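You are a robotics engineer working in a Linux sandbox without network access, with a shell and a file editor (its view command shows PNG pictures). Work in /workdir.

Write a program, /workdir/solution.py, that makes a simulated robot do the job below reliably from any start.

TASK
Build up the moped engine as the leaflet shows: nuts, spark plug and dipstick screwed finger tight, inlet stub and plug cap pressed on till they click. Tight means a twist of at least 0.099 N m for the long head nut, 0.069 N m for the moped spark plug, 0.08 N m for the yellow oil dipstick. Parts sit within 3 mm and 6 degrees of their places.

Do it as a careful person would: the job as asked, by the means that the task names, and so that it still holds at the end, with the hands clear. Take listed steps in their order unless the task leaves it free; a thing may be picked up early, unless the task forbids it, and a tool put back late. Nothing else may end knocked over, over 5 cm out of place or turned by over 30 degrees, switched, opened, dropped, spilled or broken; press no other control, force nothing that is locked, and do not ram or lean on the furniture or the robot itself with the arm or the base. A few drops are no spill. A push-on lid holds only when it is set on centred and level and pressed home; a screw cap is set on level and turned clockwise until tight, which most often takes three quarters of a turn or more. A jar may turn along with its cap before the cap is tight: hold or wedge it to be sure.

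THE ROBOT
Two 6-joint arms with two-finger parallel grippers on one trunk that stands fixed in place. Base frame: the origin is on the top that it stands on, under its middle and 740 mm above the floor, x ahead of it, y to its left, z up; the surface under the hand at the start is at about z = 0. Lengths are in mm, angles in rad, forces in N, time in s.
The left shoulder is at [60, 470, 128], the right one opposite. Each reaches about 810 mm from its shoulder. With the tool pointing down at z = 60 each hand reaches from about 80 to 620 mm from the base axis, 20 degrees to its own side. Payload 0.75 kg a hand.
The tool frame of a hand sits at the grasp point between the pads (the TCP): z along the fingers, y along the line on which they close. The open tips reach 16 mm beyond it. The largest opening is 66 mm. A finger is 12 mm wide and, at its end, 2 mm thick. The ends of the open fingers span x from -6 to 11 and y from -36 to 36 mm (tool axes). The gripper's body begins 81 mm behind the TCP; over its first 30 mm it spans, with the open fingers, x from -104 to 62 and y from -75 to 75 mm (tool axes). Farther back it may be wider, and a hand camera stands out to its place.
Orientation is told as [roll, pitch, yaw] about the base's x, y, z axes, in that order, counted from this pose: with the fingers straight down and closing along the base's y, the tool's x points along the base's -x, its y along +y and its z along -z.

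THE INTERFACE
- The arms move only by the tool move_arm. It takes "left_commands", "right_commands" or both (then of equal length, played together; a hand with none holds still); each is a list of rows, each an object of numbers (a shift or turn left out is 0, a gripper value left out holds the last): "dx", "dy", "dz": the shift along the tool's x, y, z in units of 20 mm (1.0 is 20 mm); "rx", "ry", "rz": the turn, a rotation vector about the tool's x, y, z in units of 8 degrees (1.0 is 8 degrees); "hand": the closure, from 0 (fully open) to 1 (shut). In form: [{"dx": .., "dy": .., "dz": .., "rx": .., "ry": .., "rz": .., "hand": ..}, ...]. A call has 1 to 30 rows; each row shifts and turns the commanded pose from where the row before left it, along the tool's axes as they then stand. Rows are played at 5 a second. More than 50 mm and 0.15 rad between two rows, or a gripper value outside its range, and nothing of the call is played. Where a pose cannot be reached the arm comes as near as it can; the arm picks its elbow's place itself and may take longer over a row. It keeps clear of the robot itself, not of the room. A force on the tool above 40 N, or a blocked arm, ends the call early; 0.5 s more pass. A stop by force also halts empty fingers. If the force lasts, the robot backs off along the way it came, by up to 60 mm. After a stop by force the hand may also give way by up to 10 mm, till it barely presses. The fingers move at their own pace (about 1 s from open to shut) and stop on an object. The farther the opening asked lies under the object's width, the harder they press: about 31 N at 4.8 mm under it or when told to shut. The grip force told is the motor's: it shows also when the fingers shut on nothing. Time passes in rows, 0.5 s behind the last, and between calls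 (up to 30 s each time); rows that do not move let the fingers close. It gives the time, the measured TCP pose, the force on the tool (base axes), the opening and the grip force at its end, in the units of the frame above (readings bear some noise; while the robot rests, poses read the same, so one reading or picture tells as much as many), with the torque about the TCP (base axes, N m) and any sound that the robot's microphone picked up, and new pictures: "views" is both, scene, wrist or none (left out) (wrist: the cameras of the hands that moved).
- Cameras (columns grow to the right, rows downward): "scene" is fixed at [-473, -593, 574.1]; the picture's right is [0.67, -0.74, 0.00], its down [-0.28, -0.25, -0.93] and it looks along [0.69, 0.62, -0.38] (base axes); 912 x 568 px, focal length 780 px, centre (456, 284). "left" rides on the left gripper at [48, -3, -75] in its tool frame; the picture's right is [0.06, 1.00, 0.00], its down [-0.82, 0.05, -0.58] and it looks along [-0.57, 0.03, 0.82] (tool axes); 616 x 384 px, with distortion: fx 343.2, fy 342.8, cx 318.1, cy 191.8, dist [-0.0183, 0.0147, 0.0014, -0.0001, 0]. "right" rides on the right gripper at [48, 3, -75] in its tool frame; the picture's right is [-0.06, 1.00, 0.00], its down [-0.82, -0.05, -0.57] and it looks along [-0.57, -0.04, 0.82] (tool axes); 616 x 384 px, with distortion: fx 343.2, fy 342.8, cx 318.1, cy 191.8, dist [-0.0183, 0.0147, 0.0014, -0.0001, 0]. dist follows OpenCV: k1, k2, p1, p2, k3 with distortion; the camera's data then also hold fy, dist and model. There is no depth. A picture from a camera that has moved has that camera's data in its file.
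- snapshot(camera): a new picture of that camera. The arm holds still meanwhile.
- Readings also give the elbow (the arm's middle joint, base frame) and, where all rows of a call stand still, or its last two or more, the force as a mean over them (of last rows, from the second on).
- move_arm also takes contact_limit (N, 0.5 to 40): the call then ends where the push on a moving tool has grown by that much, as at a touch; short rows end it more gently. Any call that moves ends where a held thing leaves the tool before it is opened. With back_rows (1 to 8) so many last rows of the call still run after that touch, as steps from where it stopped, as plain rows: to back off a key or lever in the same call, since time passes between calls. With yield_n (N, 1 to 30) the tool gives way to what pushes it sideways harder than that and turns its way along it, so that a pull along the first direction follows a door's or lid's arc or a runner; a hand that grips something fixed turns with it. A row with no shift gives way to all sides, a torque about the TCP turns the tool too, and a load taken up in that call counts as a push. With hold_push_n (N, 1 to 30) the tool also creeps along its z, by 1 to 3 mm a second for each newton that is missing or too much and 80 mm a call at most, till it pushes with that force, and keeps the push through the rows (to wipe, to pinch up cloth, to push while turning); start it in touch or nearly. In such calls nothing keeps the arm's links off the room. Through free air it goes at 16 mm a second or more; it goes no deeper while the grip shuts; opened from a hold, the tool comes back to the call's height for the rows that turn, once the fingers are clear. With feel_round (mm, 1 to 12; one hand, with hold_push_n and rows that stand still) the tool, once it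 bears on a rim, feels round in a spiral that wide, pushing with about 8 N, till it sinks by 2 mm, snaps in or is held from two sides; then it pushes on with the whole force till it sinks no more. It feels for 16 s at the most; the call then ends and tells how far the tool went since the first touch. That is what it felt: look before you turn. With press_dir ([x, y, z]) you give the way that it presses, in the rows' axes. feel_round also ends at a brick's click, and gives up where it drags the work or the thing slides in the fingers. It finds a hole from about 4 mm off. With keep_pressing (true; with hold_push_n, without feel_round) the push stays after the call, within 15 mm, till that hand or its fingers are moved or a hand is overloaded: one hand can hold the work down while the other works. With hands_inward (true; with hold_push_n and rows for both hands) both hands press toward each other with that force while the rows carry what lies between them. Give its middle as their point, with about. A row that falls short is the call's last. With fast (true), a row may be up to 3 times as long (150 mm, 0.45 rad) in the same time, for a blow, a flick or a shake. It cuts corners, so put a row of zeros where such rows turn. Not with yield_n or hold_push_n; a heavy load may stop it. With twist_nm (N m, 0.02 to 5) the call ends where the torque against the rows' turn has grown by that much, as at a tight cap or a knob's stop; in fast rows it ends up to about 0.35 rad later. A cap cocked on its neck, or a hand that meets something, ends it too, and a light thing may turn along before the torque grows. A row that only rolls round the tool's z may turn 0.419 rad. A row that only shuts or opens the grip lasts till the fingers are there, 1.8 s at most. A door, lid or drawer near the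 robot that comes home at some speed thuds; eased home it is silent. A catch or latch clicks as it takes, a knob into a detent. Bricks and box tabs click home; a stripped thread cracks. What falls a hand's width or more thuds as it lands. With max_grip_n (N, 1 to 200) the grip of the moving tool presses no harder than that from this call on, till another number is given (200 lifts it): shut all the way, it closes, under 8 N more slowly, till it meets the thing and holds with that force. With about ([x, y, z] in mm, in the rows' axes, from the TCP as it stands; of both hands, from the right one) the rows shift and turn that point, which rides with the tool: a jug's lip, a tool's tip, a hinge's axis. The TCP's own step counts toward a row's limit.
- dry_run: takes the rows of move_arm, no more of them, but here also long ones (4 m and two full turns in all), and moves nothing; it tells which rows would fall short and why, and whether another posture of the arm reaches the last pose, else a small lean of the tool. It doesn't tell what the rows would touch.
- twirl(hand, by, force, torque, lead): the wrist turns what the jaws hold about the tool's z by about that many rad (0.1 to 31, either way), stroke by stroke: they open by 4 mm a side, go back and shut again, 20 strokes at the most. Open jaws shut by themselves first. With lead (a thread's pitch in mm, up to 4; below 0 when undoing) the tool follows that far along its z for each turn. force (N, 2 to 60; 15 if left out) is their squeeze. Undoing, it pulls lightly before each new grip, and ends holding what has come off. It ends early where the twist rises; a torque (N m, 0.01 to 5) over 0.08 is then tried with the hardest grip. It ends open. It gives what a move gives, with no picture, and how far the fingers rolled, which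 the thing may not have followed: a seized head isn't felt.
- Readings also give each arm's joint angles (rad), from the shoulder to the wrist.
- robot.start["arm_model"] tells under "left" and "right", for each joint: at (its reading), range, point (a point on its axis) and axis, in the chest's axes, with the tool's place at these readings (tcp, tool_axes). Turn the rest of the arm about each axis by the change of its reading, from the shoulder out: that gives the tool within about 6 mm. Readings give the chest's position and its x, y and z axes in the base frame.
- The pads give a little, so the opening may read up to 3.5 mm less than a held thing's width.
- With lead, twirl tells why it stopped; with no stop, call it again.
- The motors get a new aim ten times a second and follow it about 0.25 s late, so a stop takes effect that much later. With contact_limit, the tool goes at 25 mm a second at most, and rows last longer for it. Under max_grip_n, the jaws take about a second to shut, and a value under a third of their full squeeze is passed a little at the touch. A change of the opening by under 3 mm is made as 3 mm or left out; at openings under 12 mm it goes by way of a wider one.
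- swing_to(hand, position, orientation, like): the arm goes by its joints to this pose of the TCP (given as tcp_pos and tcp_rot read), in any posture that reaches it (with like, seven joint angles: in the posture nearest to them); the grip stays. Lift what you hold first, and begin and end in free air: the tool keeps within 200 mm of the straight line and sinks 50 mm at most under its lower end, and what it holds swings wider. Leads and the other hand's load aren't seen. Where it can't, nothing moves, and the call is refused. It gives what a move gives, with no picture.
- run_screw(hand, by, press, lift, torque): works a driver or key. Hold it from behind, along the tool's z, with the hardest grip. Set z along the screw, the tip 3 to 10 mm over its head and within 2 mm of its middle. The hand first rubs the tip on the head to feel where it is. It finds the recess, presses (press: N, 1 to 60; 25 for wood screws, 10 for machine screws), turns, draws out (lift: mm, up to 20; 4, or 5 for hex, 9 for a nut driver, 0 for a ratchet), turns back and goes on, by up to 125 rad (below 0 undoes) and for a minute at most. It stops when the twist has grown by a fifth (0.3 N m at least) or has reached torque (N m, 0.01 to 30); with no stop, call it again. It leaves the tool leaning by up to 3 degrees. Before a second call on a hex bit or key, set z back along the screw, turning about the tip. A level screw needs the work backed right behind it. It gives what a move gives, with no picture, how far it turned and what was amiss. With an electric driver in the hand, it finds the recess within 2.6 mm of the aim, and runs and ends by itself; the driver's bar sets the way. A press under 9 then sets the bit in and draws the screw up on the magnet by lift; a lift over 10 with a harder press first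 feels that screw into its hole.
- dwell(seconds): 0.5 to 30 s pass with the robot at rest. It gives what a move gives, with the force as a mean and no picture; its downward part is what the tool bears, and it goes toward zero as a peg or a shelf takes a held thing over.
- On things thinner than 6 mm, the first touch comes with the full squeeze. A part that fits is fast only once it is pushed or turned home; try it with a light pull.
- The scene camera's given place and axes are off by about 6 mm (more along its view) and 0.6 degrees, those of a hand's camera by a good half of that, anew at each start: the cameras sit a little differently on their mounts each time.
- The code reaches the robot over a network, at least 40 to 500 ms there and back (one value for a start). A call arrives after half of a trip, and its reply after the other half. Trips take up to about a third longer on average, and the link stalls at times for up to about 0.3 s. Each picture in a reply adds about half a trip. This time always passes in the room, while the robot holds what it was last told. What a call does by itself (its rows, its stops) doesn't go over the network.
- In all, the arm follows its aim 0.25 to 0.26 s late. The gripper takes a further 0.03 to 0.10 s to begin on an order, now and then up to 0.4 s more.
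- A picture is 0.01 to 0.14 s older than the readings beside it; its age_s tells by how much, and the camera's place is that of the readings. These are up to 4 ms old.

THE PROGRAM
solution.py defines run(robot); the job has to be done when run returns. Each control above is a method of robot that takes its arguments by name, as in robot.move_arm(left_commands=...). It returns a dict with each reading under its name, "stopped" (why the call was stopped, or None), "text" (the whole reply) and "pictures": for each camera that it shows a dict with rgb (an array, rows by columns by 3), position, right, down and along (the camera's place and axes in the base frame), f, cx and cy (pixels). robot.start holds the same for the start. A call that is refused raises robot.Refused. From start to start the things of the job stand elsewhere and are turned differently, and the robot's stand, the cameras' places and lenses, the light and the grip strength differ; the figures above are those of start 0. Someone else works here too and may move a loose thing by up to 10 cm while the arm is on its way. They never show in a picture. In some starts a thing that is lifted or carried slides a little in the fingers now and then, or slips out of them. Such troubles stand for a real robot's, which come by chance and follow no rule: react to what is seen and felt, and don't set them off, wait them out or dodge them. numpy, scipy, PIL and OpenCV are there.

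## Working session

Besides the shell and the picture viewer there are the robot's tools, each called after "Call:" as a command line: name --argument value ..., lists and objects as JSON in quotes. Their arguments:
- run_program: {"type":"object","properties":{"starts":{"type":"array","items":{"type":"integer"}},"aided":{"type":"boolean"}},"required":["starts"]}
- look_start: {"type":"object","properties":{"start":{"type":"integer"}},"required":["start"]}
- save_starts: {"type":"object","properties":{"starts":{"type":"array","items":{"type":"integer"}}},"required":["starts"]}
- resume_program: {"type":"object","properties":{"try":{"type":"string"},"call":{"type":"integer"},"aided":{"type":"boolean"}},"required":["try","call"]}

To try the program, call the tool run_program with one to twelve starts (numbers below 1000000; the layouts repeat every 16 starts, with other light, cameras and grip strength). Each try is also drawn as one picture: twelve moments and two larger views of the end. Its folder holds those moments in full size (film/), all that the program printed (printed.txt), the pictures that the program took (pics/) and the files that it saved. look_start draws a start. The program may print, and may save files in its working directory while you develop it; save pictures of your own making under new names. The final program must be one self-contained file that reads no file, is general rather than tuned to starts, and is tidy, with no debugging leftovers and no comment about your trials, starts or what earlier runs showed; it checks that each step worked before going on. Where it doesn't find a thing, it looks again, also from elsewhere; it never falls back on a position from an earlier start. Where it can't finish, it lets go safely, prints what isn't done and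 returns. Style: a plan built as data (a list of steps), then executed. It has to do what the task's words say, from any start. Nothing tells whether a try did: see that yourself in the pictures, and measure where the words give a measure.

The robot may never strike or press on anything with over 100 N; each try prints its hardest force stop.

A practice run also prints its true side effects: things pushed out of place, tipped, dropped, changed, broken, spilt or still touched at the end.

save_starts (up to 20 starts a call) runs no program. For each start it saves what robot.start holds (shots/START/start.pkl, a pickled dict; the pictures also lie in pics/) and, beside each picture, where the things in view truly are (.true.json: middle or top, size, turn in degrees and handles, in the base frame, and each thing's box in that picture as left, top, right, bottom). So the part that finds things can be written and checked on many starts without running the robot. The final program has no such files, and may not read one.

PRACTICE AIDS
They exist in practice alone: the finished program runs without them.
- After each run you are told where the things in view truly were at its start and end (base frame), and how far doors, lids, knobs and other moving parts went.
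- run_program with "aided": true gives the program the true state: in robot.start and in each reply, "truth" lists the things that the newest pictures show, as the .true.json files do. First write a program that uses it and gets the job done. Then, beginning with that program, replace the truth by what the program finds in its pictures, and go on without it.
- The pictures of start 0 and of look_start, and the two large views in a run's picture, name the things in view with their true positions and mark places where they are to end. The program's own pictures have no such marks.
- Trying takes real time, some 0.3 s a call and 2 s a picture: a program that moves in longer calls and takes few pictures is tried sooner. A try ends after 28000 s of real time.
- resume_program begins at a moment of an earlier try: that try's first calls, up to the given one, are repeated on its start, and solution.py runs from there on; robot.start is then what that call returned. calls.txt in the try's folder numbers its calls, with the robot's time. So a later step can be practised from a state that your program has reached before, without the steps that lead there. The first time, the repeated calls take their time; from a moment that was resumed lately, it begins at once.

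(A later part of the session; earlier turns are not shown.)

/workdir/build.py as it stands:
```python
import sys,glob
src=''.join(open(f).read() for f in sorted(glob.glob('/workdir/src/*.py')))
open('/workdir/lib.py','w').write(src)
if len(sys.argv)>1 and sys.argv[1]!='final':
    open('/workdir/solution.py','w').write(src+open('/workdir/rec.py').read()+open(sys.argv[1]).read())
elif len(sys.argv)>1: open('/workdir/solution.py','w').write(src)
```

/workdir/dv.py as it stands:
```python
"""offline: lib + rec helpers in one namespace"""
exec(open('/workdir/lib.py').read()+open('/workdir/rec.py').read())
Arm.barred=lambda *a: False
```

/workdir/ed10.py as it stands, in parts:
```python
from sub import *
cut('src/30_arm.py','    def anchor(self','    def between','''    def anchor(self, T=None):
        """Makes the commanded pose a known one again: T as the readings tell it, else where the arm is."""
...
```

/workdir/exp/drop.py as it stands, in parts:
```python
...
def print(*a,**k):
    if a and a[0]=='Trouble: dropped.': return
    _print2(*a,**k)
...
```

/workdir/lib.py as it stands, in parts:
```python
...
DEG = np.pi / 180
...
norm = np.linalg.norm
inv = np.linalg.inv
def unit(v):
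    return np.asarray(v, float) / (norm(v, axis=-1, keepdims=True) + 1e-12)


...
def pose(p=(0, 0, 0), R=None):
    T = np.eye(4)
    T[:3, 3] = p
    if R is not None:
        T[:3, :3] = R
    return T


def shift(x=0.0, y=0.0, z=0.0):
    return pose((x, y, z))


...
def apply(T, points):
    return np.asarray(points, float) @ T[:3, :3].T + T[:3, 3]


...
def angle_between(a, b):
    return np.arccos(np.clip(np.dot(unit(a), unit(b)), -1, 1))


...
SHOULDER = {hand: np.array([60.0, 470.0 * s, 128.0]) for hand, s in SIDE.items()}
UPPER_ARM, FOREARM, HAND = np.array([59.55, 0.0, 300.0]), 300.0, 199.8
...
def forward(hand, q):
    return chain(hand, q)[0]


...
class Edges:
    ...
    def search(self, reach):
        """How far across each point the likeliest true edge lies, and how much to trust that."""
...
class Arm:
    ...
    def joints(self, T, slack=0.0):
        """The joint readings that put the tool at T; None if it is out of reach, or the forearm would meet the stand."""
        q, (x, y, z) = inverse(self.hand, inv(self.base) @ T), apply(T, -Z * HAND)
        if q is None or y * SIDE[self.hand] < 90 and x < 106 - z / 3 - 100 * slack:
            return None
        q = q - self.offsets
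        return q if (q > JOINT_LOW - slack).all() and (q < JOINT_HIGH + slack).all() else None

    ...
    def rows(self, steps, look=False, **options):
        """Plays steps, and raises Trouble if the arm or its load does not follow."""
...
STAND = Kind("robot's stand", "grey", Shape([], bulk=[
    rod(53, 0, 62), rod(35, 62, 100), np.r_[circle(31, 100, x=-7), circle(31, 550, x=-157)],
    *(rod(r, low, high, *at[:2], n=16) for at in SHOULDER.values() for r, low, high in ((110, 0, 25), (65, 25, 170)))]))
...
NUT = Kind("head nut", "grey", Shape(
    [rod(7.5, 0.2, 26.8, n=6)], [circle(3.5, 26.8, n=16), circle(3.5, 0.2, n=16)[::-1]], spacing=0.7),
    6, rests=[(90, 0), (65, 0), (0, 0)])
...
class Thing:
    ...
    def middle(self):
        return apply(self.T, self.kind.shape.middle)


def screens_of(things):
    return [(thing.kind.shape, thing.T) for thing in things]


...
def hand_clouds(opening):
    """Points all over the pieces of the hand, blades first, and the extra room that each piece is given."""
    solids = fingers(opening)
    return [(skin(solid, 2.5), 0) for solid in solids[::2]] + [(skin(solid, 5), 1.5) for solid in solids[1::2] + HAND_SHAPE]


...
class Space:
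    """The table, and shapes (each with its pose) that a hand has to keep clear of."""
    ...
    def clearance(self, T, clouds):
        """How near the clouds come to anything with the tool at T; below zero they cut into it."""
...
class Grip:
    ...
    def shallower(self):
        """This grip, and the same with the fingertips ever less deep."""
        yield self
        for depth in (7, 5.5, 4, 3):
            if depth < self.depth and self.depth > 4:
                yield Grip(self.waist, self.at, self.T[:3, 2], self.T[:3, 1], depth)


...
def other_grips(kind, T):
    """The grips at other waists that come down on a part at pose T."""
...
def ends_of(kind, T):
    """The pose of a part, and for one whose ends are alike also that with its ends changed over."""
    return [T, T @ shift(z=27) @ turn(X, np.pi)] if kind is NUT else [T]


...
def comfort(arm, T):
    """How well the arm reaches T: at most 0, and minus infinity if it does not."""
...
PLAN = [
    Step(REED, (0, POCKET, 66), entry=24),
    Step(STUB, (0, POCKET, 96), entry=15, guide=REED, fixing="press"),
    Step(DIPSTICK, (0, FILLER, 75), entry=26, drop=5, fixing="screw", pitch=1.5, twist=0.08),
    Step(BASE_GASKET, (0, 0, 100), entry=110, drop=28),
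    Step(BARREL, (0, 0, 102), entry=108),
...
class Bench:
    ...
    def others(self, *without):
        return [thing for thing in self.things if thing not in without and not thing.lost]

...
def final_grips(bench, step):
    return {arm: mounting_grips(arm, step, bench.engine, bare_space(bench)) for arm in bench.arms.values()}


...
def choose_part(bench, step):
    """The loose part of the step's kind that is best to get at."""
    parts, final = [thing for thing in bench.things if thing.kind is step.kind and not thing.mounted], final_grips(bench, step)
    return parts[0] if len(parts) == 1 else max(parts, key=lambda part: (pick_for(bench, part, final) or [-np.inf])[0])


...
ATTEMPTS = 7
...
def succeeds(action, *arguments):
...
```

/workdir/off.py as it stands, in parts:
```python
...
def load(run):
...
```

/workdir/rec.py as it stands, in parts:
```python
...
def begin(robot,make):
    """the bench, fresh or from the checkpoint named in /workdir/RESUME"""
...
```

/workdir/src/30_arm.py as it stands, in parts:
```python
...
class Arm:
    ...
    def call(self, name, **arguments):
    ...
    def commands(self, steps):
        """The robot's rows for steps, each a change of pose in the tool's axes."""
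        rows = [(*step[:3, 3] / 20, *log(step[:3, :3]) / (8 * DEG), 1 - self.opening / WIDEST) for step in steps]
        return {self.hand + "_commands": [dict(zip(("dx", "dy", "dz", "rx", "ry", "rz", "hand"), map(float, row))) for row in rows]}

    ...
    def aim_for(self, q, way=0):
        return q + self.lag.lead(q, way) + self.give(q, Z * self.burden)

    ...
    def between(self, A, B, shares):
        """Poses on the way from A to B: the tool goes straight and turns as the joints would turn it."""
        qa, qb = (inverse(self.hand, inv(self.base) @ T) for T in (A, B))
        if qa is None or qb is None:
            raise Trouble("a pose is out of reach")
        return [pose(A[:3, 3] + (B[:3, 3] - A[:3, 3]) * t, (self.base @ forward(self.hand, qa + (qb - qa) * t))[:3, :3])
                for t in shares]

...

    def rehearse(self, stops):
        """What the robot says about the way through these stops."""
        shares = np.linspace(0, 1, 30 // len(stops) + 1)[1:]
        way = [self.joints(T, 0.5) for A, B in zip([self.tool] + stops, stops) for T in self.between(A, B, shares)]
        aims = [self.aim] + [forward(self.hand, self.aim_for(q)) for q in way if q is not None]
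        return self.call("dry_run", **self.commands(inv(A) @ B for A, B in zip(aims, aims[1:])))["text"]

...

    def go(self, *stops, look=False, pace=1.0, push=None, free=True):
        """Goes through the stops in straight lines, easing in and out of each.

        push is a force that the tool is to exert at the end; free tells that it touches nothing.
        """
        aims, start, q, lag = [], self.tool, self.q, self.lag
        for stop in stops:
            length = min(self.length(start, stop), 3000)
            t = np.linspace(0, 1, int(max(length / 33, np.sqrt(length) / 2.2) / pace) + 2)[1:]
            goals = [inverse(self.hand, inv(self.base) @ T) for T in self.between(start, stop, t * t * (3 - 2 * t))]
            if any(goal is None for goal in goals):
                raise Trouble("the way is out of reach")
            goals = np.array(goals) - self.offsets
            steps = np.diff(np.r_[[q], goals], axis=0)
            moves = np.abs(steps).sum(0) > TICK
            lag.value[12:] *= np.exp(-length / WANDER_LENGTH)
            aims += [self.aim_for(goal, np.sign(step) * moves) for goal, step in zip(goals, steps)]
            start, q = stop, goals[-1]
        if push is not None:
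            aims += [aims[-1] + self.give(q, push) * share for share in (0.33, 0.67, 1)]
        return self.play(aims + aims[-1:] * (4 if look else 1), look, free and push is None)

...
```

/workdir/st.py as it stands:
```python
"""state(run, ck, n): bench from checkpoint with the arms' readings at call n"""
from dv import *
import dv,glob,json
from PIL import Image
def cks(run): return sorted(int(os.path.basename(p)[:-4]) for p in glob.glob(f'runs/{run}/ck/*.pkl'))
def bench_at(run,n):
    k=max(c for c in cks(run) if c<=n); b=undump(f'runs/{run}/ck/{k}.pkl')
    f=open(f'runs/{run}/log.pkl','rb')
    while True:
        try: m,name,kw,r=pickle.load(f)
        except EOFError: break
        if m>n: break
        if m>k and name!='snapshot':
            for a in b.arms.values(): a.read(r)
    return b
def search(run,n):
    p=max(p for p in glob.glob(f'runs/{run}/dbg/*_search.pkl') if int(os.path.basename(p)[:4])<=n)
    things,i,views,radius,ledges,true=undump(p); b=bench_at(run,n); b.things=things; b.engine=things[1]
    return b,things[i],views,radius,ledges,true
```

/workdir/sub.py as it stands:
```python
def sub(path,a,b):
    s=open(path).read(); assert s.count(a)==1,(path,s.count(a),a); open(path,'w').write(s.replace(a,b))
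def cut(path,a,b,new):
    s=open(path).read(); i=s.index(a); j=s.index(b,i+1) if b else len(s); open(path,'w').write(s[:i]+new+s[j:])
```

```bash
cd /workdir && cat src/60_room.py src/75_bench.py
```

```text
# ---------------------------------------------------------- room to move in

# The fingers' rail with its housing, the camera, a bracket across from it, and the wrist.
HAND_SHAPE = [np.r_[block(17, 75, -101, -75), block(34, 32, -135, -92, x=-4)], block(20, 12, -95, -73, x=41.5),
              np.r_[oblong(9, 23, -92, x=-93), oblong(36, 23, -104, x=-68), oblong(26, 23, -141, x=-58)], block(32, 32, -200, -135)]
AMPLE = 25.0


@lru_cache(maxsize=48)
def hand_clouds(opening):
    """Points all over the pieces of the hand, blades first, and the extra room that each piece is given."""
    solids = fingers(opening)
    return [(skin(solid, 2.5), 0) for solid in solids[::2]] + [(skin(solid, 5), 1.5) for solid in solids[1::2] + HAND_SHAPE]


@lru_cache(maxsize=48)
def hand_shape(opening):
    return Shape([], bulk=fingers(opening) + HAND_SHAPE)


LINK = Shape([], bulk=[rod(40, -30, 330, n=8)])


def arm_shapes(arm):
    """The arm's links and hand as they stand, each with its pose."""
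    _, _, (_, shoulder, elbow, _, wrist, _) = chain(arm.hand, arm.q)
    links = [(LINK, frame(a, b - a, np.cross(Z, wrist - shoulder))) for a, b in ((shoulder, elbow), (elbow, wrist))]
    return links + [(hand_shape(round(arm.width)), arm.tool)]


class Space:
    """The table, and shapes (each with its pose) that a hand has to keep clear of."""

    def __init__(self, shapes, table=True):
        solids = [apply(T, solid) for shape, T in shapes for solid in shape.solids]
        self.faces = [faces @ inv(T) for shape, T in shapes for faces in shape.faces]
        self.low, self.high = np.array([s.min(0) for s in solids]), np.array([s.max(0) for s in solids])
        self.floor = 0 if table else -np.inf

    def clearance(self, T, clouds):
        """How near the clouds come to anything with the tool at T; below zero they cut into it."""
        room = AMPLE
        for cloud, extra in clouds:
            points = T[:3, :3] @ cloud.T + T[:3, 3:]
            low, high = points.min(1), points.max(1)
            room = min(room, low[2] - self.floor - extra)
            apart = np.maximum(self.low - high, low - self.high).max(1)
            for k in np.flatnonzero(apart < max(room + extra, 0)):
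                outside = (self.faces[k][:, :3] @ points + self.faces[k][:, 3:]).max(0)
                room = min(room, max(outside.min(), apart[k]) - extra)
        return room

    def leeway(self, arm, T, clouds):
        """The clearance of the clouds and of the arm's forearm."""
        q = inverse(arm.hand, inv(arm.base) @ T)
        if q is None:
            return -np.inf
        _, _, elbow, _, wrist, _ = apply(inv(T) @ arm.base, chain(arm.hand, q)[2])
        return self.clearance(T, clouds + [(np.linspace(elbow, wrist, 31), 26)])

    def free_round(self, x, y):
        """How far the table is free round this spot."""
        apart = np.maximum(np.maximum(self.low[:, :2] - (x, y), (x, y) - self.high[:, :2]), 0)
        return norm(apart[self.low[:, 2] < 100], axis=1).min()


def carried(arm, opening=None):
    """The clouds of the arm's hand and of what it holds."""
    if arm.load:
        return hand_clouds(round(arm.width)) + [(apply(arm.held, arm.load.kind.shape.cloud), 0)]
    return hand_clouds(round(arm.opening if opening is None else opening))


def route(arm, goal, space, clouds):
    """Stops that take the tool to the goal, clear of everything."""
    start = arm.tool
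    ends = [(T, space.leeway(arm, T, clouds)) for T in (start, goal)]
    slack = 0.05 + np.maximum(np.maximum(JOINT_LOW - arm.q, arm.q - JOINT_HIGH).max(), 0)

    def clear(A, B, margin):
        if arm.length(A, B) == np.inf:
            return False
        count = int(arm.length(A, B) / 12) + 2
        for T in arm.between(A, B, np.arange(1, count + 1) / count):
            needed = min(margin, *(room - 1.5 + 0.12 * norm(T[:3, 3] - end[:3, 3]) for end, room in ends))
            if arm.joints(T, slack) is None or space.leeway(arm, T, clouds) < needed:
                return False
        return True

    def raised(T, z):
        """T lifted toward that height, and drawn in and leant outward where the arm needs it."""
        outward = unit((T[:3, 3] - SHOULDER[arm.hand]) * (1, 1, 0))
        for give in (0, 0.1, 0.2, 0.35, 0.5):
            U = nudge(T, np.r_[Z * max(z - T[2, 3], 0) - outward * give * 60, np.cross(outward, Z) * give])
            if arm.joints(U) is not None:
                return U
        return T

    def ways():
        backed = [[T @ shift(z=-50)] if arm.joints(T @ shift(z=-50)) is not None else [] for T in (start, goal)]
        apart = pose(unit((start - arm.other.tool)[:3, 3] * (1, 1, 0)) * 70) @ start
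        plain = [[], backed[0], backed[1], backed[0] + backed[1], [apart]]
        for z in (max(start[2, 3], goal[2, 3]), 130, 200, 270, 330):
            up, down = raised(start, z), raised(goal, z)
            plain += [[up], [down], [up, down], backed[0] + [down], [up] + backed[1], [up, arm.home, down]]
        yield from sorted(plain, key=lambda way: sum(arm.length(A, B) + 50 for A, B in zip([start] + way, way + [goal])))
        random = np.random.default_rng(0)
        for _ in range(100):
            out, via, into = (nudge(T, random.normal((0, 0, size, 0, 0, 0), (size,) * 3 + (size / 320,) * 3))
                              for T, size in ((start, 45), (arm.between(start, goal, [random.random()])[0], 85), (goal, 45)))
            up, down = raised(start, via[2, 3]), raised(goal, via[2, 3])
            for way in ([via], [out], [into], [up, via], [out, into], [up, via, down], [out, arm.home, into]):
                if all(arm.joints(T) is not None for T in way):
                    yield way

    for margin in (14, 8):
        options = ([T for before, T in zip([start] + way, way) if min(norm(gap(before, T)), norm(gap(T, goal))) > 1e-6] + [goal]
                   for way in ways())
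        for stops in islice((stops for stops in options if all(clear(A, B, margin) for A, B in zip([start] + stops, stops))), 25):
            if "short" not in arm.rehearse(stops):
                return stops
    raise Trouble(f"the {arm.hand} hand finds no clear way")


# --------------------------------------------------------------- the bench

# Where each hand looks from at first: x, y, z, and yaw and pitch in degrees.
SURVEY = {
    "left": [(250, 480, 260, 0, 20), (330, 350, 280, -40, -15), (380, 300, 270, -70, 15), (250, 300, 270, 0, 20),
             (140, 320, 250, -50, 15), (130, 200, 260, 0, 25), (140, 130, 250, -65, 20), (250, 130, 280, 0, 20),
             (350, 150, 275, -35, 8), (250, 100, 290, 20, -20), (300, 200, 280, 50, -5), (350, 250, 275, -80, 0)],
    "right": [(250, -330, 250, 0, 20), (420, -300, 230, 0, 20), (330, -250, 260, 50, -15), (380, -180, 255, 60, 10),
              (350, -140, 260, 25, 10), (250, -120, 270, 0, 20), (140, -130, 250, 65, 20), (130, -170, 260, 0, 25),
              (140, -320, 250, 50, 15), (250, -100, 290, 10, -20), (300, -200, 260, 90, 0), (330, -200, 260, -50, -5)]}
LOOSE = [BARREL, HEAD, BASE_GASKET, HEAD_GASKET, CAP, DIPSTICK, REED, STUB, PLUG, WASHER, NUT]
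LEDGES = (5, 22, 42, 70, 92, 102, 144, 172, 186, 210)


def outlook(arm, point, yaw, pitch, distance, sight=(-0.3, 0, 1)):
    """The pose of the tool from which its camera has the point at that distance along the line of sight."""
    return tool_at(point, yaw, pitch) @ pose(-arm.mount[:3, 3] - unit(sight) * distance)


def outlooks(arm, thing, pitches=(-15, 10), first=0):
    """Poses of the tool from which its camera looks at a thing from near by."""
    return [outlook(arm, thing.middle, yaw * DEG, pitch * DEG, distance + 0.8 * thing.kind.shape.radius)
            for yaw, pitch, distance in product(range(first, 360, 30), pitches, (140, 200, 280))]


def area_round(point, radius):
    """The spans of x and y that lie within that radius of a point, and in or near the work area."""
    return np.array([np.clip(np.clip(at, low, high) + np.array([-radius, radius]), low - 70, high + 70)
                     for at, (low, high) in zip(point, WORK_AREA)])


class Bench:
    """The two arms, and what is known of the things before them."""

    def __init__(self, robot):
        self.arms = {}
        for hand in SIDE:
            self.arms[hand] = Arm(robot, hand, self.arms)
        self.things, self.engine, self.random = [], None, np.random.default_rng(0)

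    def add(self, kind, T):
        self.things.append(Thing(kind, T))
        return self.things[-1]

    def others(self, *without):
        return [thing for thing in self.things if thing not in without and not thing.lost]

    def screens(self, arm, *without):
        """What can hide a thing from the arm's camera."""
        return screens_of(self.others(*without)) + arm_shapes(arm.other)

    def space(self, arm, *without):
        """What the arm has to keep clear of."""
        return Space(self.screens(arm, arm.load, *without))

    def travel(self, arm, goal, look=False):
        arm.go(*route(arm, goal, self.space(arm), carried(arm)), look=look)

    def retire(self, arm):
        if norm(gap(arm.tool, arm.home)[:3]) > 30:
            self.travel(arm, arm.home)

    def survey(self, rise=0.0):
        """Looks over the whole bench, calibrates the arms by that, and finds the things."""
        views, self.things = [], [Thing(STAND, np.eye(4))]
        for arm in self.arms.values():
            arm.anchor(arm.home)
        for hand, arm in self.arms.items():
            for x, y, z, yaw, pitch in SURVEY[hand]:
                arm.go(tool_at((x, y, z + rise), yaw * DEG, pitch * DEG), look=True)
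                views.append(arm.view)
            arm.go(arm.home)
        calibrate(self.arms, views)
        for arm in self.arms.values():
            balance_colours(arm, views)
        engines = [sighting.T for sighting in find(ENGINE, views, self.things) if sighting.merit > 0.6 * CREDIBLE]
        if not engines:
            raise Trouble("the engine is not to be found")
        self.engine = self.add(ENGINE, engines[0])
        self.engine.mounted = True
        self.add(NEXT_JOB, self.engine.T)
        behind = self.engine.middle[:2, None] + [(60, 260), (-250, 250)]
        leaflets = find(LEAFLET, views, self.things, behind, places=1)
        if not leaflets:
            raise Trouble("the leaflet is not to be found")
        self.add(LEAFLET, leaflets[0].T)
        for kind in [BOARD, RACK] + LOOSE:
            count = max(1, sum(step.kind is kind for step in PLAN))
            found = [s.T for s in find(kind, views, self.others(), places=2 * count + 3) if s.merit > 0.8 * CREDIBLE]
            for k in range(count):
                self.add(kind, found[k] if k < len(found) else self.engine.T).lost = k >= len(found)
        level = levelling([thing for thing in self.others() if thing.kind in (ENGINE, BOARD, RACK, BARREL, HEAD)])
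        for arm in self.arms.values():
            arm.base = level @ arm.base
        for thing in self.things[1:]:
            thing.T = level @ thing.T

    def look_from(self, arm, poses, shape, T, without, count=2, probes=None):
        """Takes pictures of a shape at T from those of the tool's poses that show it best and from different sides."""
        probes = apply(T, shape.points[::len(shape.points) // 40 + 1] if probes is None else probes)
        target, screens, space = probes.mean(0), self.screens(arm, arm.load, without), self.space(arm)
        options, views = [], []
        for tool in poses:
            ease = comfort(arm, tool)
            if ease > -2:
                view = arm.preview(tool)
                shown = view.shows(probes, screens).mean()
                if shown > 0.15 and space.leeway(arm, tool, carried(arm)) > 8:
                    options.append((np.log(shown ** 1.5 / norm(view.eye - target)) + ease / 4, view.eye - target, tool))
        while options and len(views) < count:
            def worth(option):
                apart = min([angle_between(option[1], view.eye - target) for view in views] + [0.6])
                return option[0] + np.log(apart + 0.05) - arm.length(arm.tool, option[2]) / 2500

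            tool = options.pop(np.argmax([worth(option) for option in options]))[2]
            try:
                stops = route(arm, tool, space, carried(arm))
            except Trouble:
                continue
            arm.go(*stops, look=True)
            views.append(arm.view)
        return views

    def inspect(self, arm, thing, count=2):
        """Pictures of a thing from near by; the other hand takes them where this one cannot."""
        for arm in (arm, arm.other):
            self.retire(arm.other)
            poses = outlooks(arm, thing, first=self.random.integers(30) * thing.lost)
            views = self.look_from(arm, poses, thing.kind.shape, thing.T, thing, count)
            if views:
                return views
        return []

    def orient(self, arm, barrel):
        """Looks round the barrel until it is plain on which side its exhaust is."""
        sides, views = [barrel.T @ turn(Z, quarters * np.pi / 2) for quarters in (0, 1, -1, 2)], []
        for side in sides:
            barrel.T = side
            views += self.look_from(arm, outlooks(arm, barrel, (-35, -20)), EXHAUST, side, None, 1)
            fits = [fit(EXHAUST, T, views, (1, 1, 1, 0.01, 0.01, 0.02), 3.0, self.screens(arm, barrel))[1:] for T in sides]
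            (quality, pixels), barrel.T = max(zip(fits, sides), key=lambda option: (option[0][0] - 0.3) * option[0][1])
            if quality > 0.4 and pixels > 150:
                return

    def sightings(self, part, views, radius, ledges=(), evidence=-np.inf):
        """Poses at which the views show a loose part lying within that radius of where it was, the likeliest first."""
        if not views:
            return []
        kind, others = part.kind, self.others(part)
        screens = screens_of(others)
        found = find(kind, views, others, area_round(part.middle, radius), 3 if radius < 100 else 7, ledges)
        found.append(weightiest(kind, [slide(kind.shape, part.T, views, 4, screens)[1]], views, screens))
        found = [s for s in found if s.credible and s.evidence > evidence and Space(screens).clearance(s.T, [(kind.shape.cloud, 0)]) < 7]
        poses = [at_rest(kind, s.T) for s in sorted(found, key=lambda s: -s.weight)]
        return [T @ turn(Z, np.pi / 2 * round(yaw_of(inv(T) @ part.T) * 2 / np.pi) * (kind is BARREL)) for T in poses]

    def confirm(self, part, views):
        """Finds from views from near by whether a loose part lies about where it is thought to, and notes where."""
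        fallen = ([apply(part.T, part.kind.shape.corners)[:, 2].min()], 110) if part.lost else ()
        poses = self.sightings(part, views, part.kind.shape.radius + 25, *fallen)
        part.T, part.lost = (poses[0], False) if poses else (part.T, True)
        return not part.lost

    def nearest_arm(self, point):
        return min(self.arms.values(), key=lambda arm: norm(point - SHOULDER[arm.hand]))

    def comb(self, part, radius, views, count=4):
        """Further pictures of those places within that radius of a lost part that the views show least."""
        screens, chosen = screens_of(self.others(part)), []
        space, spots = Space(screens), self.random.uniform(*area_round(part.middle, 0.8 * radius).T, (400, 2))
        places = np.array([(x, y, z + 4) for (x, y), z in product(spots, (0, 12, 42, 100, 210))
                           if 0 < space.clearance(shift(x, y, z + 4), [(np.zeros((1, 3)), 0)]) < 15 - 9 * (z == 12)])

        def shown(view):
            return view.shows(places, screens) * np.minimum(330 / norm(places - view.eye, axis=1), 1) ** 2

        options, seen = [], sum(map(shown, views), np.zeros(len(places)))
        for arm, place in product(self.arms.values(), places[:350]):
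            yaw, pitch, distance = self.random.uniform((-np.pi, -0.5, 220), (np.pi, 0.35, 400))
            tool = outlook(arm, place, yaw, pitch, distance)
            over_bench = tool[2, 3] > 110 and all(low < at < high for at, (low, high) in zip(tool[:2, 3], WORK_AREA))
            if over_bench and comfort(arm, tool) > -2 and space.leeway(arm, tool, carried(arm)) > 20:
                options.append((arm, tool, shown(arm.preview(tool))))
        for _ in range(min(count, len(options))):
            arm, tool, showing = options.pop(np.argmax([showing @ 0.35 ** seen for _, _, showing in options]))
            chosen.append((arm, tool))
            seen += showing
        for arm, tool in sorted(chosen, key=lambda choice: choice[0].hand):
            self.retire(arm.other)
            try:
                self.travel(arm, tool, look=True)
            except Trouble:
                continue
            yield arm.view

    def locate(self, arm, part):
        """Makes sure of where a loose part lies; if it is gone, looks ever farther round."""
        if not part.lost and self.confirm(part, self.inspect(arm, part)):
            return
        last, views, tried = part.T, [], []
        for radius in (130, 200, 300, 450, 700, 1200):
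            views += list(self.comb(part, radius, views))
            for T in self.sightings(part, views, radius, LEDGES)[:4]:
                part.T = T
                if sum(norm(part.middle - place) < 12 for place in tried) < 2:
                    tried.append(part.middle)
                    close = self.inspect(self.nearest_arm(part.middle), part, 3)
                    if self.confirm(part, close):
                        return
                    views += close
            part.T = last
        raise Trouble(f"the {part.kind.name} is not to be found")
```

```bash
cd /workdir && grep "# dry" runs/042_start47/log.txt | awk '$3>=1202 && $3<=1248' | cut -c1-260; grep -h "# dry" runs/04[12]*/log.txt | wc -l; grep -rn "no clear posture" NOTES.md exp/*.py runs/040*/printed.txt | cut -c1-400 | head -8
```

```text
  # dry 1203 right hand would fall short: row 30 (row 30: the arm would meet the robot's body; short by 10.0 mm and 0.017 rad; no clear posture reaches the last pose from here; it does with the tool turned by [-0.
  # dry 1204 right hand would fall short: row 27, 28, 29, 30 (row 27: the arm would meet the robot's body; short by 6.0 mm and 0.0 rad; no clear posture reaches the last pose from here; it does with the tool turne
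  # dry 1205 right hand would fall short: row 28, 29, 30 (row 28: the arm would meet the robot's body; short by 10.0 mm and 0.0 rad; no clear posture reaches the last pose from here; it does with the tool turned b
  # dry 1208 right hand would fall short: row 28, 29, 30 (row 28: the arm would meet the robot's body; short by 4.0 mm and 0.035 rad; no clear posture reaches the last pose from here; it does with the tool turned 
  # dry 1209 right hand would fall short: row 27, 28, 29, 30 (row 27: the arm would meet the robot's body; short by 6.0 mm and 0.07 rad; no clear posture reaches the last pose from here; it does with the tool turn
  # dry 1217 right hand would fall short: row 29, 30 (row 29: the arm would meet the robot's body; short by 2.0 mm and 0.087 rad; no clear posture reaches the last pose from here; it does with the tool turned by [
  # dry 1218 right hand would fall short: row 24, 25, 26, 27, 28, 29, 30 (row 24: the arm would meet the robot's body; short by 2.0 mm and 0.07 rad; no clear posture reaches the last pose from here; it does with t
  # dry 1219 right hand would fall short: row 25, 26, 27, 28, 29, 30 (row 25: the arm would meet the robot's body; short by 1.0 mm and 0.07 rad; no clear posture reaches the last pose from here; it does with the t
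  # dry 1230 right hand would fall short: row 6, 7, 8, 9, 10, 11, 12, 13, 14, 15, 16, 17, 18, 19, 20, 21, 22, 23, 24, 25, 26, 27, 28, 29, 30 (row 6: the arm would meet the robot's body; short by 1.0 mm and 0.07 ra
  # dry 1231 right hand would fall short: row 5, 6, 7, 8, 9, 10, 11, 12, 13, 14, 15, 16, 17, 18, 19, 20, 21, 22, 23, 24, 25, 26, 27, 28, 29, 30 (row 5: the arm would meet the robot's body; short by 2.0 mm and 0.08
  # dry 1232 right hand would fall short: row 6, 7, 8, 9, 10, 11, 12, 13, 14, 15, 16, 17, 18, 19, 20, 21, 22, 23, 24, 25, 26, 27, 28, 29, 30 (row 6: the arm would meet the robot's body; short by 2.0 mm and 0.105 r
  # dry 1233 right hand would fall short: row 7, 8, 9, 10, 11, 12, 13, 14, 15, 16, 17, 18, 19, 20, 21, 22, 23, 24, 25, 26, 27, 28, 29, 30 (row 7: the arm would meet the robot's body; short by 1.0 mm and 0.07 rad; 
265
```

```bash
cd /workdir && cat exp/guard.py | cut -c1-200 | head -40; python3 build.py >/dev/null; cat > an76.py <<'E'
from st import *
b=bench_at('042_start47',1216)
step=[s for s in PLAN if s.kind is NUT][3]; final=final_grips(b,step)
part=[t for t in b.things if t.kind is NUT and not t.mounted][0]
print(part.middle.round(), part.T[:3,2].round(2), [(t.kind.name,t.middle.round()) for t in b.others(part) if norm((t.middle-part.middle)[:2])<260])
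space=Space(screens_of(b.others(part))); stand=Space([(STAND.shape,np.eye(4))],table=False); arm=b.arms['right']; rows=[]
own=Space([(NUT.shape,np.eye(4))],table=False)
for e,T in enumerate(ends_of(NUT,part.T)):
  for grip in other_grips(NUT,T):
    tool=T@grip.T
    if tool[2,2]<-0.6 and comfort(arm,tool)>-np.inf:
        g=next((g for g in grip.shallower() if space.clearance(T@g.T,hand_clouds(round(g.width+4)))>0.3 and own.clearance(g.T,hand_clouds(round(g.width+2)))>-0.3),None)
        if g:
            tool=T@g.T
            wr=apply(tool,-Z*HAND)
            rows.append((round(norm((wr-SHOULDER['right'])[:2])),round(stand.clearance(tool,hand_clouds(26)[4:]),1),e,grip.waist.z,g.depth,round(comfort(arm,tool),1),round(comfort(arm,tool@shift(z=-32)),1),round(angle_between(tool[:3,2],-Z)/DEG),round(np.degrees(np.arcsin(tool[2,1]))),arm.joints(tool).round(2).tolist()))
for r in sorted(rows,reverse=True)[:40]: print(*r)
E
OMP_NUM_THREADS=1 python3 an76.py
```

```text
def run(robot):
    b=Bench(robot); rng=np.random.default_rng(int(os.getcwd().split('start')[-1])); out=[]
    space=Space([(STAND.shape,np.eye(4))])
    for a in b.arms.values(): a.anchor(a.home)
    for hand,arm in b.arms.items():
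        n=0
        while n<450:
            if n%3: 
                r,ang=rng.uniform(100,240),rng.uniform(-0.3,2.0); p=SHOULDER[hand]*(1,1,0)+(r*np.cos(ang),-SIDE[hand]*r*np.sin(ang),rng.uniform(12,120))
            else:
                r,ang=rng.uniform(60,200),rng.uniform(-1.2,2.0); p=np.array((r*np.cos(ang),SIDE[hand]*r*np.sin(ang),rng.uniform(12,140)))
            T=nudge(tool_at(p,rng.uniform(-np.pi,np.pi)),np.r_[0,0,0,rng.normal(0,0.3,2),0])
            q=arm.joints(T)
            if q is None or space.leeway(arm,T,hand_clouds(30))<0: continue
            outer=pose(unit(p*(1,1,0)-(SHOULDER[hand]*(1,1,0) if n%3 else 0))*60+(30,0,90))@T
            if arm.joints(outer) is None: continue
            stops=[outer,T]; shares=np.linspace(0,1,16)[1:]
            way=[arm.joints(U,0.5) for A,B in zip([arm.tool]+stops,stops) for U in arm.between(A,B,shares)]
            aims=[arm.aim]+[forward(hand,w) for w in way if w is not None]
            try: text=arm.call('dry_run',**arm.commands(inv(A)@B for A,B in zip(aims,aims[1:])))['text']
            except Trouble as e: continue
            out.append((hand,n%3,T,len(aims)-1,text)); n+=1
    pickle.dump(out,open('guard.pkl','wb')); print(len(out))
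[ 156. -375.    6.] [ 0.99 -0.17 -0.01] [('parts board', array([ 305., -194.,   20.])), ('plug cap', array([ 167., -268.,   10.]))]
251 25.0 1 13.5 3 -0.0 -0.0 36 0 [1.09, 0.07, 2.46, -0.19, 1.2, -0.2]
251 25.0 0 13.5 3 -0.0 -0.0 36 0 [1.09, 0.07, 2.46, -0.19, 1.2, -0.2]
246 25.0 1 13.5 3 -1.9 -1.9 36 0 [1.09, 0.05, 2.48, -0.19, 1.21, 2.93]
246 25.0 0 13.5 3 -1.9 -1.9 36 0 [1.09, 0.05, 2.48, -0.19, 1.21, 2.93]
215 25.0 1 13.5 3 -0.1 -0.0 24 0 [1.04, -0.11, 2.57, -0.16, 1.06, -0.28]
215 25.0 0 13.5 3 -0.1 -0.0 24 0 [1.04, -0.11, 2.57, -0.16, 1.06, -0.28]
209 14.5 1 13.5 3 -1.6 -1.4 24 0 [1.02, -0.13, 2.58, -0.17, 1.07, 2.86]
209 14.5 0 13.5 3 -1.6 -1.4 24 0 [1.02, -0.13, 2.58, -0.17, 1.07, 2.86]
188 25.0 1 4 3 -0.4 -0.2 15 -15 [0.91, -0.24, 2.64, -0.15, 0.95, 1.17]
185 25.0 1 4 3 -0.5 -0.3 15 15 [0.94, -0.25, 2.65, -0.14, 0.96, -1.95]
184 23.2 1 13.5 3 -0.4 -0.2 15 -15 [0.96, -0.25, 2.65, -0.14, 0.96, 1.2]
184 23.2 0 13.5 3 -0.4 -0.2 15 -15 [0.96, -0.25, 2.65, -0.14, 0.96, 1.2]
181 18.4 1 13.5 3 -0.5 -0.3 15 15 [0.99, -0.26, 2.66, -0.13, 0.96, -1.91]
181 18.4 0 13.5 3 -0.5 -0.3 15 15 [0.99, -0.26, 2.66, -0.13, 0.96, -1.91]
180 16.3 0 4 3 -0.5 -0.2 15 -15 [1.0, -0.27, 2.67, -0.12, 0.97, 1.24]
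177 11.5 0 4 3 -0.6 -0.4 15 15 [1.04, -0.27, 2.67, -0.11, 0.97, -1.88]
176 25.0 1 13.5 4 -0.4 -0.2 12 0 [0.95, -0.28, 2.68, -0.1, 0.92, -0.4]
176 25.0 0 13.5 4 -0.4 -0.2 12 0 [0.95, -0.28, 2.68, -0.1, 0.92, -0.4]
174 25.0 1 4 3 -0.5 -0.2 12 0 [0.53, -0.29, 2.68, 0.17, 0.9, 0.57]
169 21.7 1 4 4 -0.8 -0.6 12 0 [0.56, -0.31, 2.7, 0.17, 0.91, -2.55]
167 24.8 1 13.5 4 -0.6 -0.3 12 0 [0.57, -0.32, 2.71, 0.18, 0.9, 0.6]
167 24.8 0 13.5 4 -0.6 -0.3 12 0 [0.57, -0.32, 2.71, 0.18, 0.9, 0.6]
162 18.7 1 13.5 4 -0.9 -0.6 12 0 [0.59, -0.34, 2.72, 0.18, 0.91, -2.51]
162 18.7 0 13.5 4 -0.9 -0.6 12 0 [0.59, -0.34, 2.72, 0.18, 0.91, -2.51]
160 16.0 0 4 4 -0.6 -0.4 12 0 [0.61, -0.34, 2.73, 0.18, 0.9, 0.64]
155 9.9 0 4 4 -1.0 -0.7 12 0 [0.64, -0.37, 2.74, 0.19, 0.91, -2.48]
143 16.5 1 4 5.5 -0.9 -0.6 0 0 [0.73, -0.43, 2.77, 0.0, 0.78, 0.88]
139 18.9 1 13.5 5.5 -0.9 -0.6 0 0 [0.8, -0.45, 2.78, 0.01, 0.79, -0.62]
139 18.9 0 13.5 5.5 -0.9 -0.6 0 0 [0.8, -0.45, 2.78, 0.01, 0.79, -0.62]
139 9.8 1 4 5.5 -1.1 -0.8 0 0 [0.76, -0.45, 2.78, 0.0, 0.79, -2.22]
137 7.7 1 13.5 5.5 -1.0 -0.6 0 0 [0.78, -0.46, 2.79, 0.0, 0.79, 0.93]
137 7.7 0 13.5 5.5 -1.0 -0.6 0 0 [0.78, -0.46, 2.79, 0.0, 0.79, 0.93]
133 1.5 1 13.5 5.5 -1.2 -0.9 0 0 [0.82, -0.47, 2.8, 0.0, 0.8, -2.17]
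133 1.5 0 13.5 5.5 -1.2 -0.9 0 0 [0.82, -0.47, 2.8, 0.0, 0.8, -2.17]
106 1.7 1 4 3 -1.6 -1.1 15 15 [0.4, -0.59, 2.89, 0.34, 0.72, 0.32]
```

```bash
cd /workdir && cat an73.py | cut -c1-220; OMP_NUM_THREADS=1 timeout 300 python3 an73.py | tail -30 | cut -c1-200
```

```text
from an31 import *
import sys
ims=[]
for run in sys.argv[1:]:
    ck=min(int(os.path.basename(p)[:-4]) for p in glob.glob(f'runs/{run}/ck/*.pkl')); b,V=views_of(run,ck,ck)
    x,y=b.engine.T[:2,3]; area=((x+60,x+240),(y-440,y+400))
    m=Votes('table',list(V.values()),[b.engine],area).at(4); g=Votes('grey',list(V.values()),[b.engine],area).at(4)
    im=np.uint8(255*np.dstack([g,m,g]).clip(0,1)).transpose(1,0,2)[::-1,::-1].copy(); cv2.putText(im,run,(2,12),0,.45,(255,255,0)); ims.append(im[:90,:420])
cv2.imwrite('/tmp/m.png',np.vstack([np.hstack(ims[i:i+2]) for i in range(0,len(ims),2)])[:,:,::-1])Traceback (most recent call last):
  File "/workdir/an73.py", line 9, in <module>
    cv2.imwrite('/tmp/m.png',np.vstack([np.hstack(ims[i:i+2]) for i in range(0,len(ims),2)])[:,:,::-1])
                             ~~~~~~~~~^^^^^^^^^^^^^^^^^^^^^^^^^^^^^^^^^^^^^^^^^^^^^^^^^^^^^^
    return _nx.concatenate(arrs, 0, dtype=dtype, casting=casting)
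           ~~~~~~~~~~~~~~~^^^^^^^^^^^^^^^^^^^^^^^^^^^^^^^^^^^^^^^
ValueError: need at least one array to concatenate
```

```bash
cd /workdir && ls runs/040_start0; grep -l "guard.pkl" an*.py; cat > an77.py <<'E'
from dv import *
import re
D=pickle.load(open('runs/040_start0/guard.pkl','rb'))
rows=[]
for hand,near,T,n,text in D:
    last='short' in text and re.search(r'\b%d \(row'%n,text) is not None
    body="robot's body" in text
    rows.append((hand,near>0,T,last,body,'no clear posture' in text,text))
import collections
print(collections.Counter((r[1],r[3],r[4],r[5]) for r in rows))
for r in rows:
    if r[3] and r[4] and not r[5]: print(r[6][:300]); break
for r in rows:
    if r[3] and r[4] and r[5]: print(r[6][:400]); break
# shoulder: radial clearance of the hand's pieces
cl=hand_clouds(66); pts=np.concatenate([c for c,_ in cl[4:]]); fing=np.concatenate([c for c,_ in cl[:4]])
for H in (25,60,100,140,180,230):
  out=[]
  for hand,near,T,last,body,nc,_ in rows:
    if near and (not last or body):
        p=apply(T,pts); d=np.hypot(np.maximum(norm(p[:,:2]-SHOULDER[hand][:2],axis=1)-65,0),np.maximum(p[:,2]-H,0)).min()
        out.append((d,last))
  out=np.array(out); bad=np.sort(out[out[:,1]>0,0]); good=np.sort(out[out[:,1]==0,0])
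  print(H,len(bad),len(good),'bad top',bad[-12:].round(),'good low',good[[0,5,10,20,40,60]].round())
E
OMP_NUM_THREADS=1 python3 an77.py | cut -c1-420
```

```text
calls.txt
film
film.png
guard.pkl
pics
printed.txt
solution.py
an65.py
an66.py
Counter({(True, False, False, False): 490, (False, False, False, False): 293, (True, True, True, True): 109, (False, True, True, True): 7, (True, True, True, False): 1})
right hand would fall short: row 29, 30 (row 29: the arm would meet the robot's body; short by 9.0 mm and 0.454 rad; another posture of the arm reaches the last pose)
left hand would fall short: row 29, 30 (row 29: the arm would meet the robot's body; short by 6.0 mm and 0.0 rad; no clear posture reaches the last pose from here; it does with the tool turned by [0.07, 0.244, 0.035] rad about the base axes)
25 110 490 bad top [137. 139. 140. 142. 144. 146. 146. 148. 148. 153. 157. 159.] good low [ 60.  74.  77.  87.  96. 102.]
60 110 490 bad top [106. 108. 108. 108. 111. 113. 114. 115. 118. 123. 123. 128.] good low [30. 45. 53. 60. 70. 76.]
100 110 490 bad top [73. 74. 75. 75. 76. 78. 78. 82. 83. 84. 87. 96.] good low [ 1. 25. 28. 36. 43. 51.]
140 110 490 bad top [47. 47. 48. 48. 50. 51. 52. 53. 53. 55. 61. 67.] good low [ 1. 10. 14. 17. 25. 31.]
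180 110 490 bad top [40. 41. 41. 41. 42. 43. 44. 47. 48. 49. 52. 59.] good low [ 0.  1.  3.  7. 13. 18.]
230 110 490 bad top [37. 40. 41. 41. 42. 43. 44. 47. 48. 49. 52. 59.] good low [ 0.  0.  0.  0.  9. 14.]
```

```bash
cd /workdir && cat > ed_tmp.py <<'E'
from sub import *
cut('src/30_arm.py','    def rehearse(self, stops):','    def go(self,','''    def outward(self, T):
        """The way from the arm's shoulder to a tool at T; zero where that is too far off for the hand to meet it."""
        way = (T[:3, 3] - SHOULDER[self.hand]) * (1, 1, 0)
        return unit(way) * (norm(way) < 260)

    def rehearse(self, stops, margin):
        """What the robot says about the way through these stops, were it nearer to the shoulder by a margin."""
        shares = np.linspace(0, 1, 30 // len(stops) + 1)[1:]
        poses = [T for A, B in zip([self.tool] + stops, stops) for T in self.between(A, B, shares)]
        way = [self.joints(pose(-margin * self.outward(T)) @ T, 0.5) for T in poses]
        aims = [self.aim] + [forward(self.hand, self.aim_for(q)) for q in way if q is not None]
        return self.call("dry_run", **self.commands(inv(A) @ B for A, B in zip(aims, aims[1:])))["text"]

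    def barred(self, T):
        """Tells whether the robot keeps the tool from this pose, as too near to the arm's shoulder."""
        outward = self.outward(T)
        return outward.any() and "no clear posture" in self.rehearse([pose(60 * outward + 80 * Z) @ T, T], 9)

''')
sub('src/60_room.py','''            if "short" not in arm.rehearse(stops):''','''            if "short" not in arm.rehearse(stops, margin - 8):''')
E
python3 ed_tmp.py; sed -n '/def outward/,/def go/p' src/30_arm.py | tail -8; python3 build.py; cat > an78.py <<'E'
from st import *
import re
b=bench_at('042_start47',30)
D=pickle.load(open('runs/040_start0/guard.pkl','rb'))
for hand,near,T,n,text in D:
    if not near and 'no clear' in text:
        a=b.arms[hand]; print(hand,T[:3,3].round(),apply(T,-Z*HAND).round(),a.joints(T) is not None, comfort(a,T))
print(max(norm((T[:3,3]-SHOULDER[hand])[:2]) for hand,near,T,n,text in D if near and 'no clear' in text))
E
OMP_NUM_THREADS=1 python3 an78.py; tail -4 runs/042_start47/ck/list.txt
```

```text
        return self.call("dry_run", **self.commands(inv(A) @ B for A, B in zip(aims, aims[1:])))["text"]

    def barred(self, T):
        """Tells whether the robot keeps the tool from this pose, as too near to the arm's shoulder."""
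        outward = self.outward(T)
        return outward.any() and "no clear posture" in self.rehearse([pose(60 * outward + 80 * Z) @ T, T], 9)

    def go(self, *stops, look=False, pace=1.0, push=None, free=True):
left [49. 69. 58.] [105.  51. 249.] True -0.02104377494121617
left [73. 18. 63.] [ 80.  76. 254.] True -0.002223992665018561
left [78. 31. 58.] [113. -23. 247.] True -0.917780685386301
left [85. 24. 43.] [ 98.  71. 237.] True -1.0466053524998427
left [85. 29. 48.] [ 75.  50. 246.] True -0.27127689137478217
left [22. 83. 48.] [105.  54. 227.] True -0.2570883453124954
right [91. 14. 23.] [101.  29. 222.] True -0.29716185733477507
220.93007375359187
949 brought head nut
1035 mounted head nut
1119 brought head nut
1202 mounted head nut
```

```bash
cd /workdir && cat > ed_tmp.py <<'E'
from sub import *
cut('src/30_arm.py','    def outward(self, T):','    def go(self,','''    def inward(self, T):
        """The way from a tool at T to the robot's stand or the arm's shoulder; zero where the hand can meet neither."""
        ways = [(at - T[:3, 3]) * (1, 1, 0) for at in (np.zeros(3), SHOULDER[self.hand])]
        return sum(unit(way) * (norm(way) < near) for way, near in zip(ways, (130, 260)))

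    def rehearse(self, stops, margin):
        """What the robot says about the way through these stops, were it nearer to its body by a margin."""
        shares = np.linspace(0, 1, 30 // len(stops) + 1)[1:]
        poses = [T for A, B in zip([self.tool] + stops, stops) for T in self.between(A, B, shares)]
        way = [self.joints(pose(margin * self.inward(T)) @ T, 0.5) for T in poses]
        aims = [self.aim] + [forward(self.hand, self.aim_for(q)) for q in way if q is not None]
        return self.call("dry_run", **self.commands(inv(A) @ B for A, B in zip(aims, aims[1:])))["text"]

    def barred(self, T):
        """Tells whether the robot keeps the tool from this pose, as too near to its body."""
        return self.inward(T).any() and "no clear posture" in self.rehearse([self.home, T], 9)

''')
E
python3 ed_tmp.py; sed -n 1,30p src/10_geom.py; cat > exp/one.py <<'E'

def run(robot):
    b,resumed=begin(robot,Bench)
    try:
        done=sum(t.mounted for t in b.things)-1
        step=PLAN[done]; part=choose_part(b,step)
        for _ in range(ATTEMPTS):
            if succeeds(bring,b,step,part): print('BROUGHT'); break
            succeeds(back_off,b,step,part)
    except Exception: traceback.print_exc(file=sys.stdout); return
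E
python3 build.py exp/one.py; echo /workdir/runs/042_start47/ck/1202.pkl > RESUME
```

```text
from copy import copy
from functools import cached_property, lru_cache
from itertools import islice, product

import cv2
import numpy as np
from scipy.sparse import coo_matrix
from scipy.sparse.csgraph import connected_components
from scipy.spatial import ConvexHull
from scipy.spatial.transform import Rotation

cv2.setNumThreads(1)

# ---------------------------------------------------------------- geometry
# Poses are 4 x 4 matrices; lengths are in mm and angles in rad.

DEG = np.pi / 180
X, Y, Z = np.eye(3)
norm = np.linalg.norm
inv = np.linalg.inv


def unit(v):
    return np.asarray(v, float) / (norm(v, axis=-1, keepdims=True) + 1e-12)


def exp(w):
    return cv2.Rodrigues(np.asarray(w, float))[0]
```

Call:
resume_program --try "042_start47" --call 1202

```text
start 47: the program ran to its end; ended at 2553 s after 88 calls; force stops 0; side effects: w nut3 is still touched; picture: runs/043_start47/film.png
truly, at the start (base frame, mm): green base gasket middle [294.0, 490.0, 25.0], turned -104.0 degrees; cylinder barrel middle [212.0, 313.0, 35.0], turned 114.0 degrees; copper head gasket middle [401.0, 463.0, 25.0], turned -104.0 degrees; cylinder head middle [363.0, 325.0, 18.0], turned -93.0 degrees; thick head washer middle [225.0, -102.0, 22.0], turned -90.0 degrees; thick head washer middle [225.0, -142.0, 22.0], turned -90.0 degrees; thick head washer middle [225.0, -182.0, 22.0], turned -90.0 degrees; thick head washer middle [225.0, -222.0, 22.0], turned -90.0 degrees; reed valve block middle [448.0, -265.0, 23.0], turned 170.0 degrees; long head nut middle [122.0, -29.0, 7.0], turned 168.0 degrees; long head nut middle [156.0, -91.0, 7.0], turned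 47.0 degrees; long head nut middle [160.0, 70.0, 7.0], turned -144.0 degrees; long head nut middle [158.0, -372.0, 7.0], turned -102.0 degrees; black inlet stub middle [274.0, -249.0, 28.0], turned -73.0 degrees; yellow oil dipstick middle [358.0, -26.0, 22.0], turned -93.0 degrees; moped spark plug middle [381.0, -190.0, 64.0], turned -90.0 degrees
truly, at the end (base frame, mm): cylinder barrel middle [295.0, 165.0, 137.0], turned -90.0 degrees; cylinder head middle [295.0, 156.0, 191.0], turned -90.0 degrees; reed valve block middle [295.0, 71.0, 89.0], turned 90.0 degrees; long head nut middle [323.0, 127.0, 211.0], turned -83.0 degrees; long head nut middle [267.0, 127.0, 211.0], turned -75.0 degrees; long head nut middle [267.0, 183.0, 211.0], turned -58.0 degrees; long head nut middle [215.0, -116.0, 189.0], turned -54.0 degrees; black inlet stub middle [295.0, 71.0, 112.0], turned 46.0 degrees; yellow oil dipstick middle [295.0, 9.0, 100.0], turned -59.0 degrees; moped spark plug middle [381.0, -190.0, 64.0], turned -90.0 degrees; red plug cap middle [168.0, -266.0, 10.0], turned 170.0 degrees; engine parts board middle [305.0, -190.0, 21.0], turned -90.0 degrees; jet needle middle [375.0, -383.0, 44.0], turned -90.0 degrees; brass float middle [302.0, -395.0, 38.0], turned -90.0 degrees; float chamber lid middle [237.0, -442.0, 32.0], turned -90.0 degrees; slide spring middle [375.0, -443.0, 35.0], turned -90.0 degrees
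BROUGHT
```

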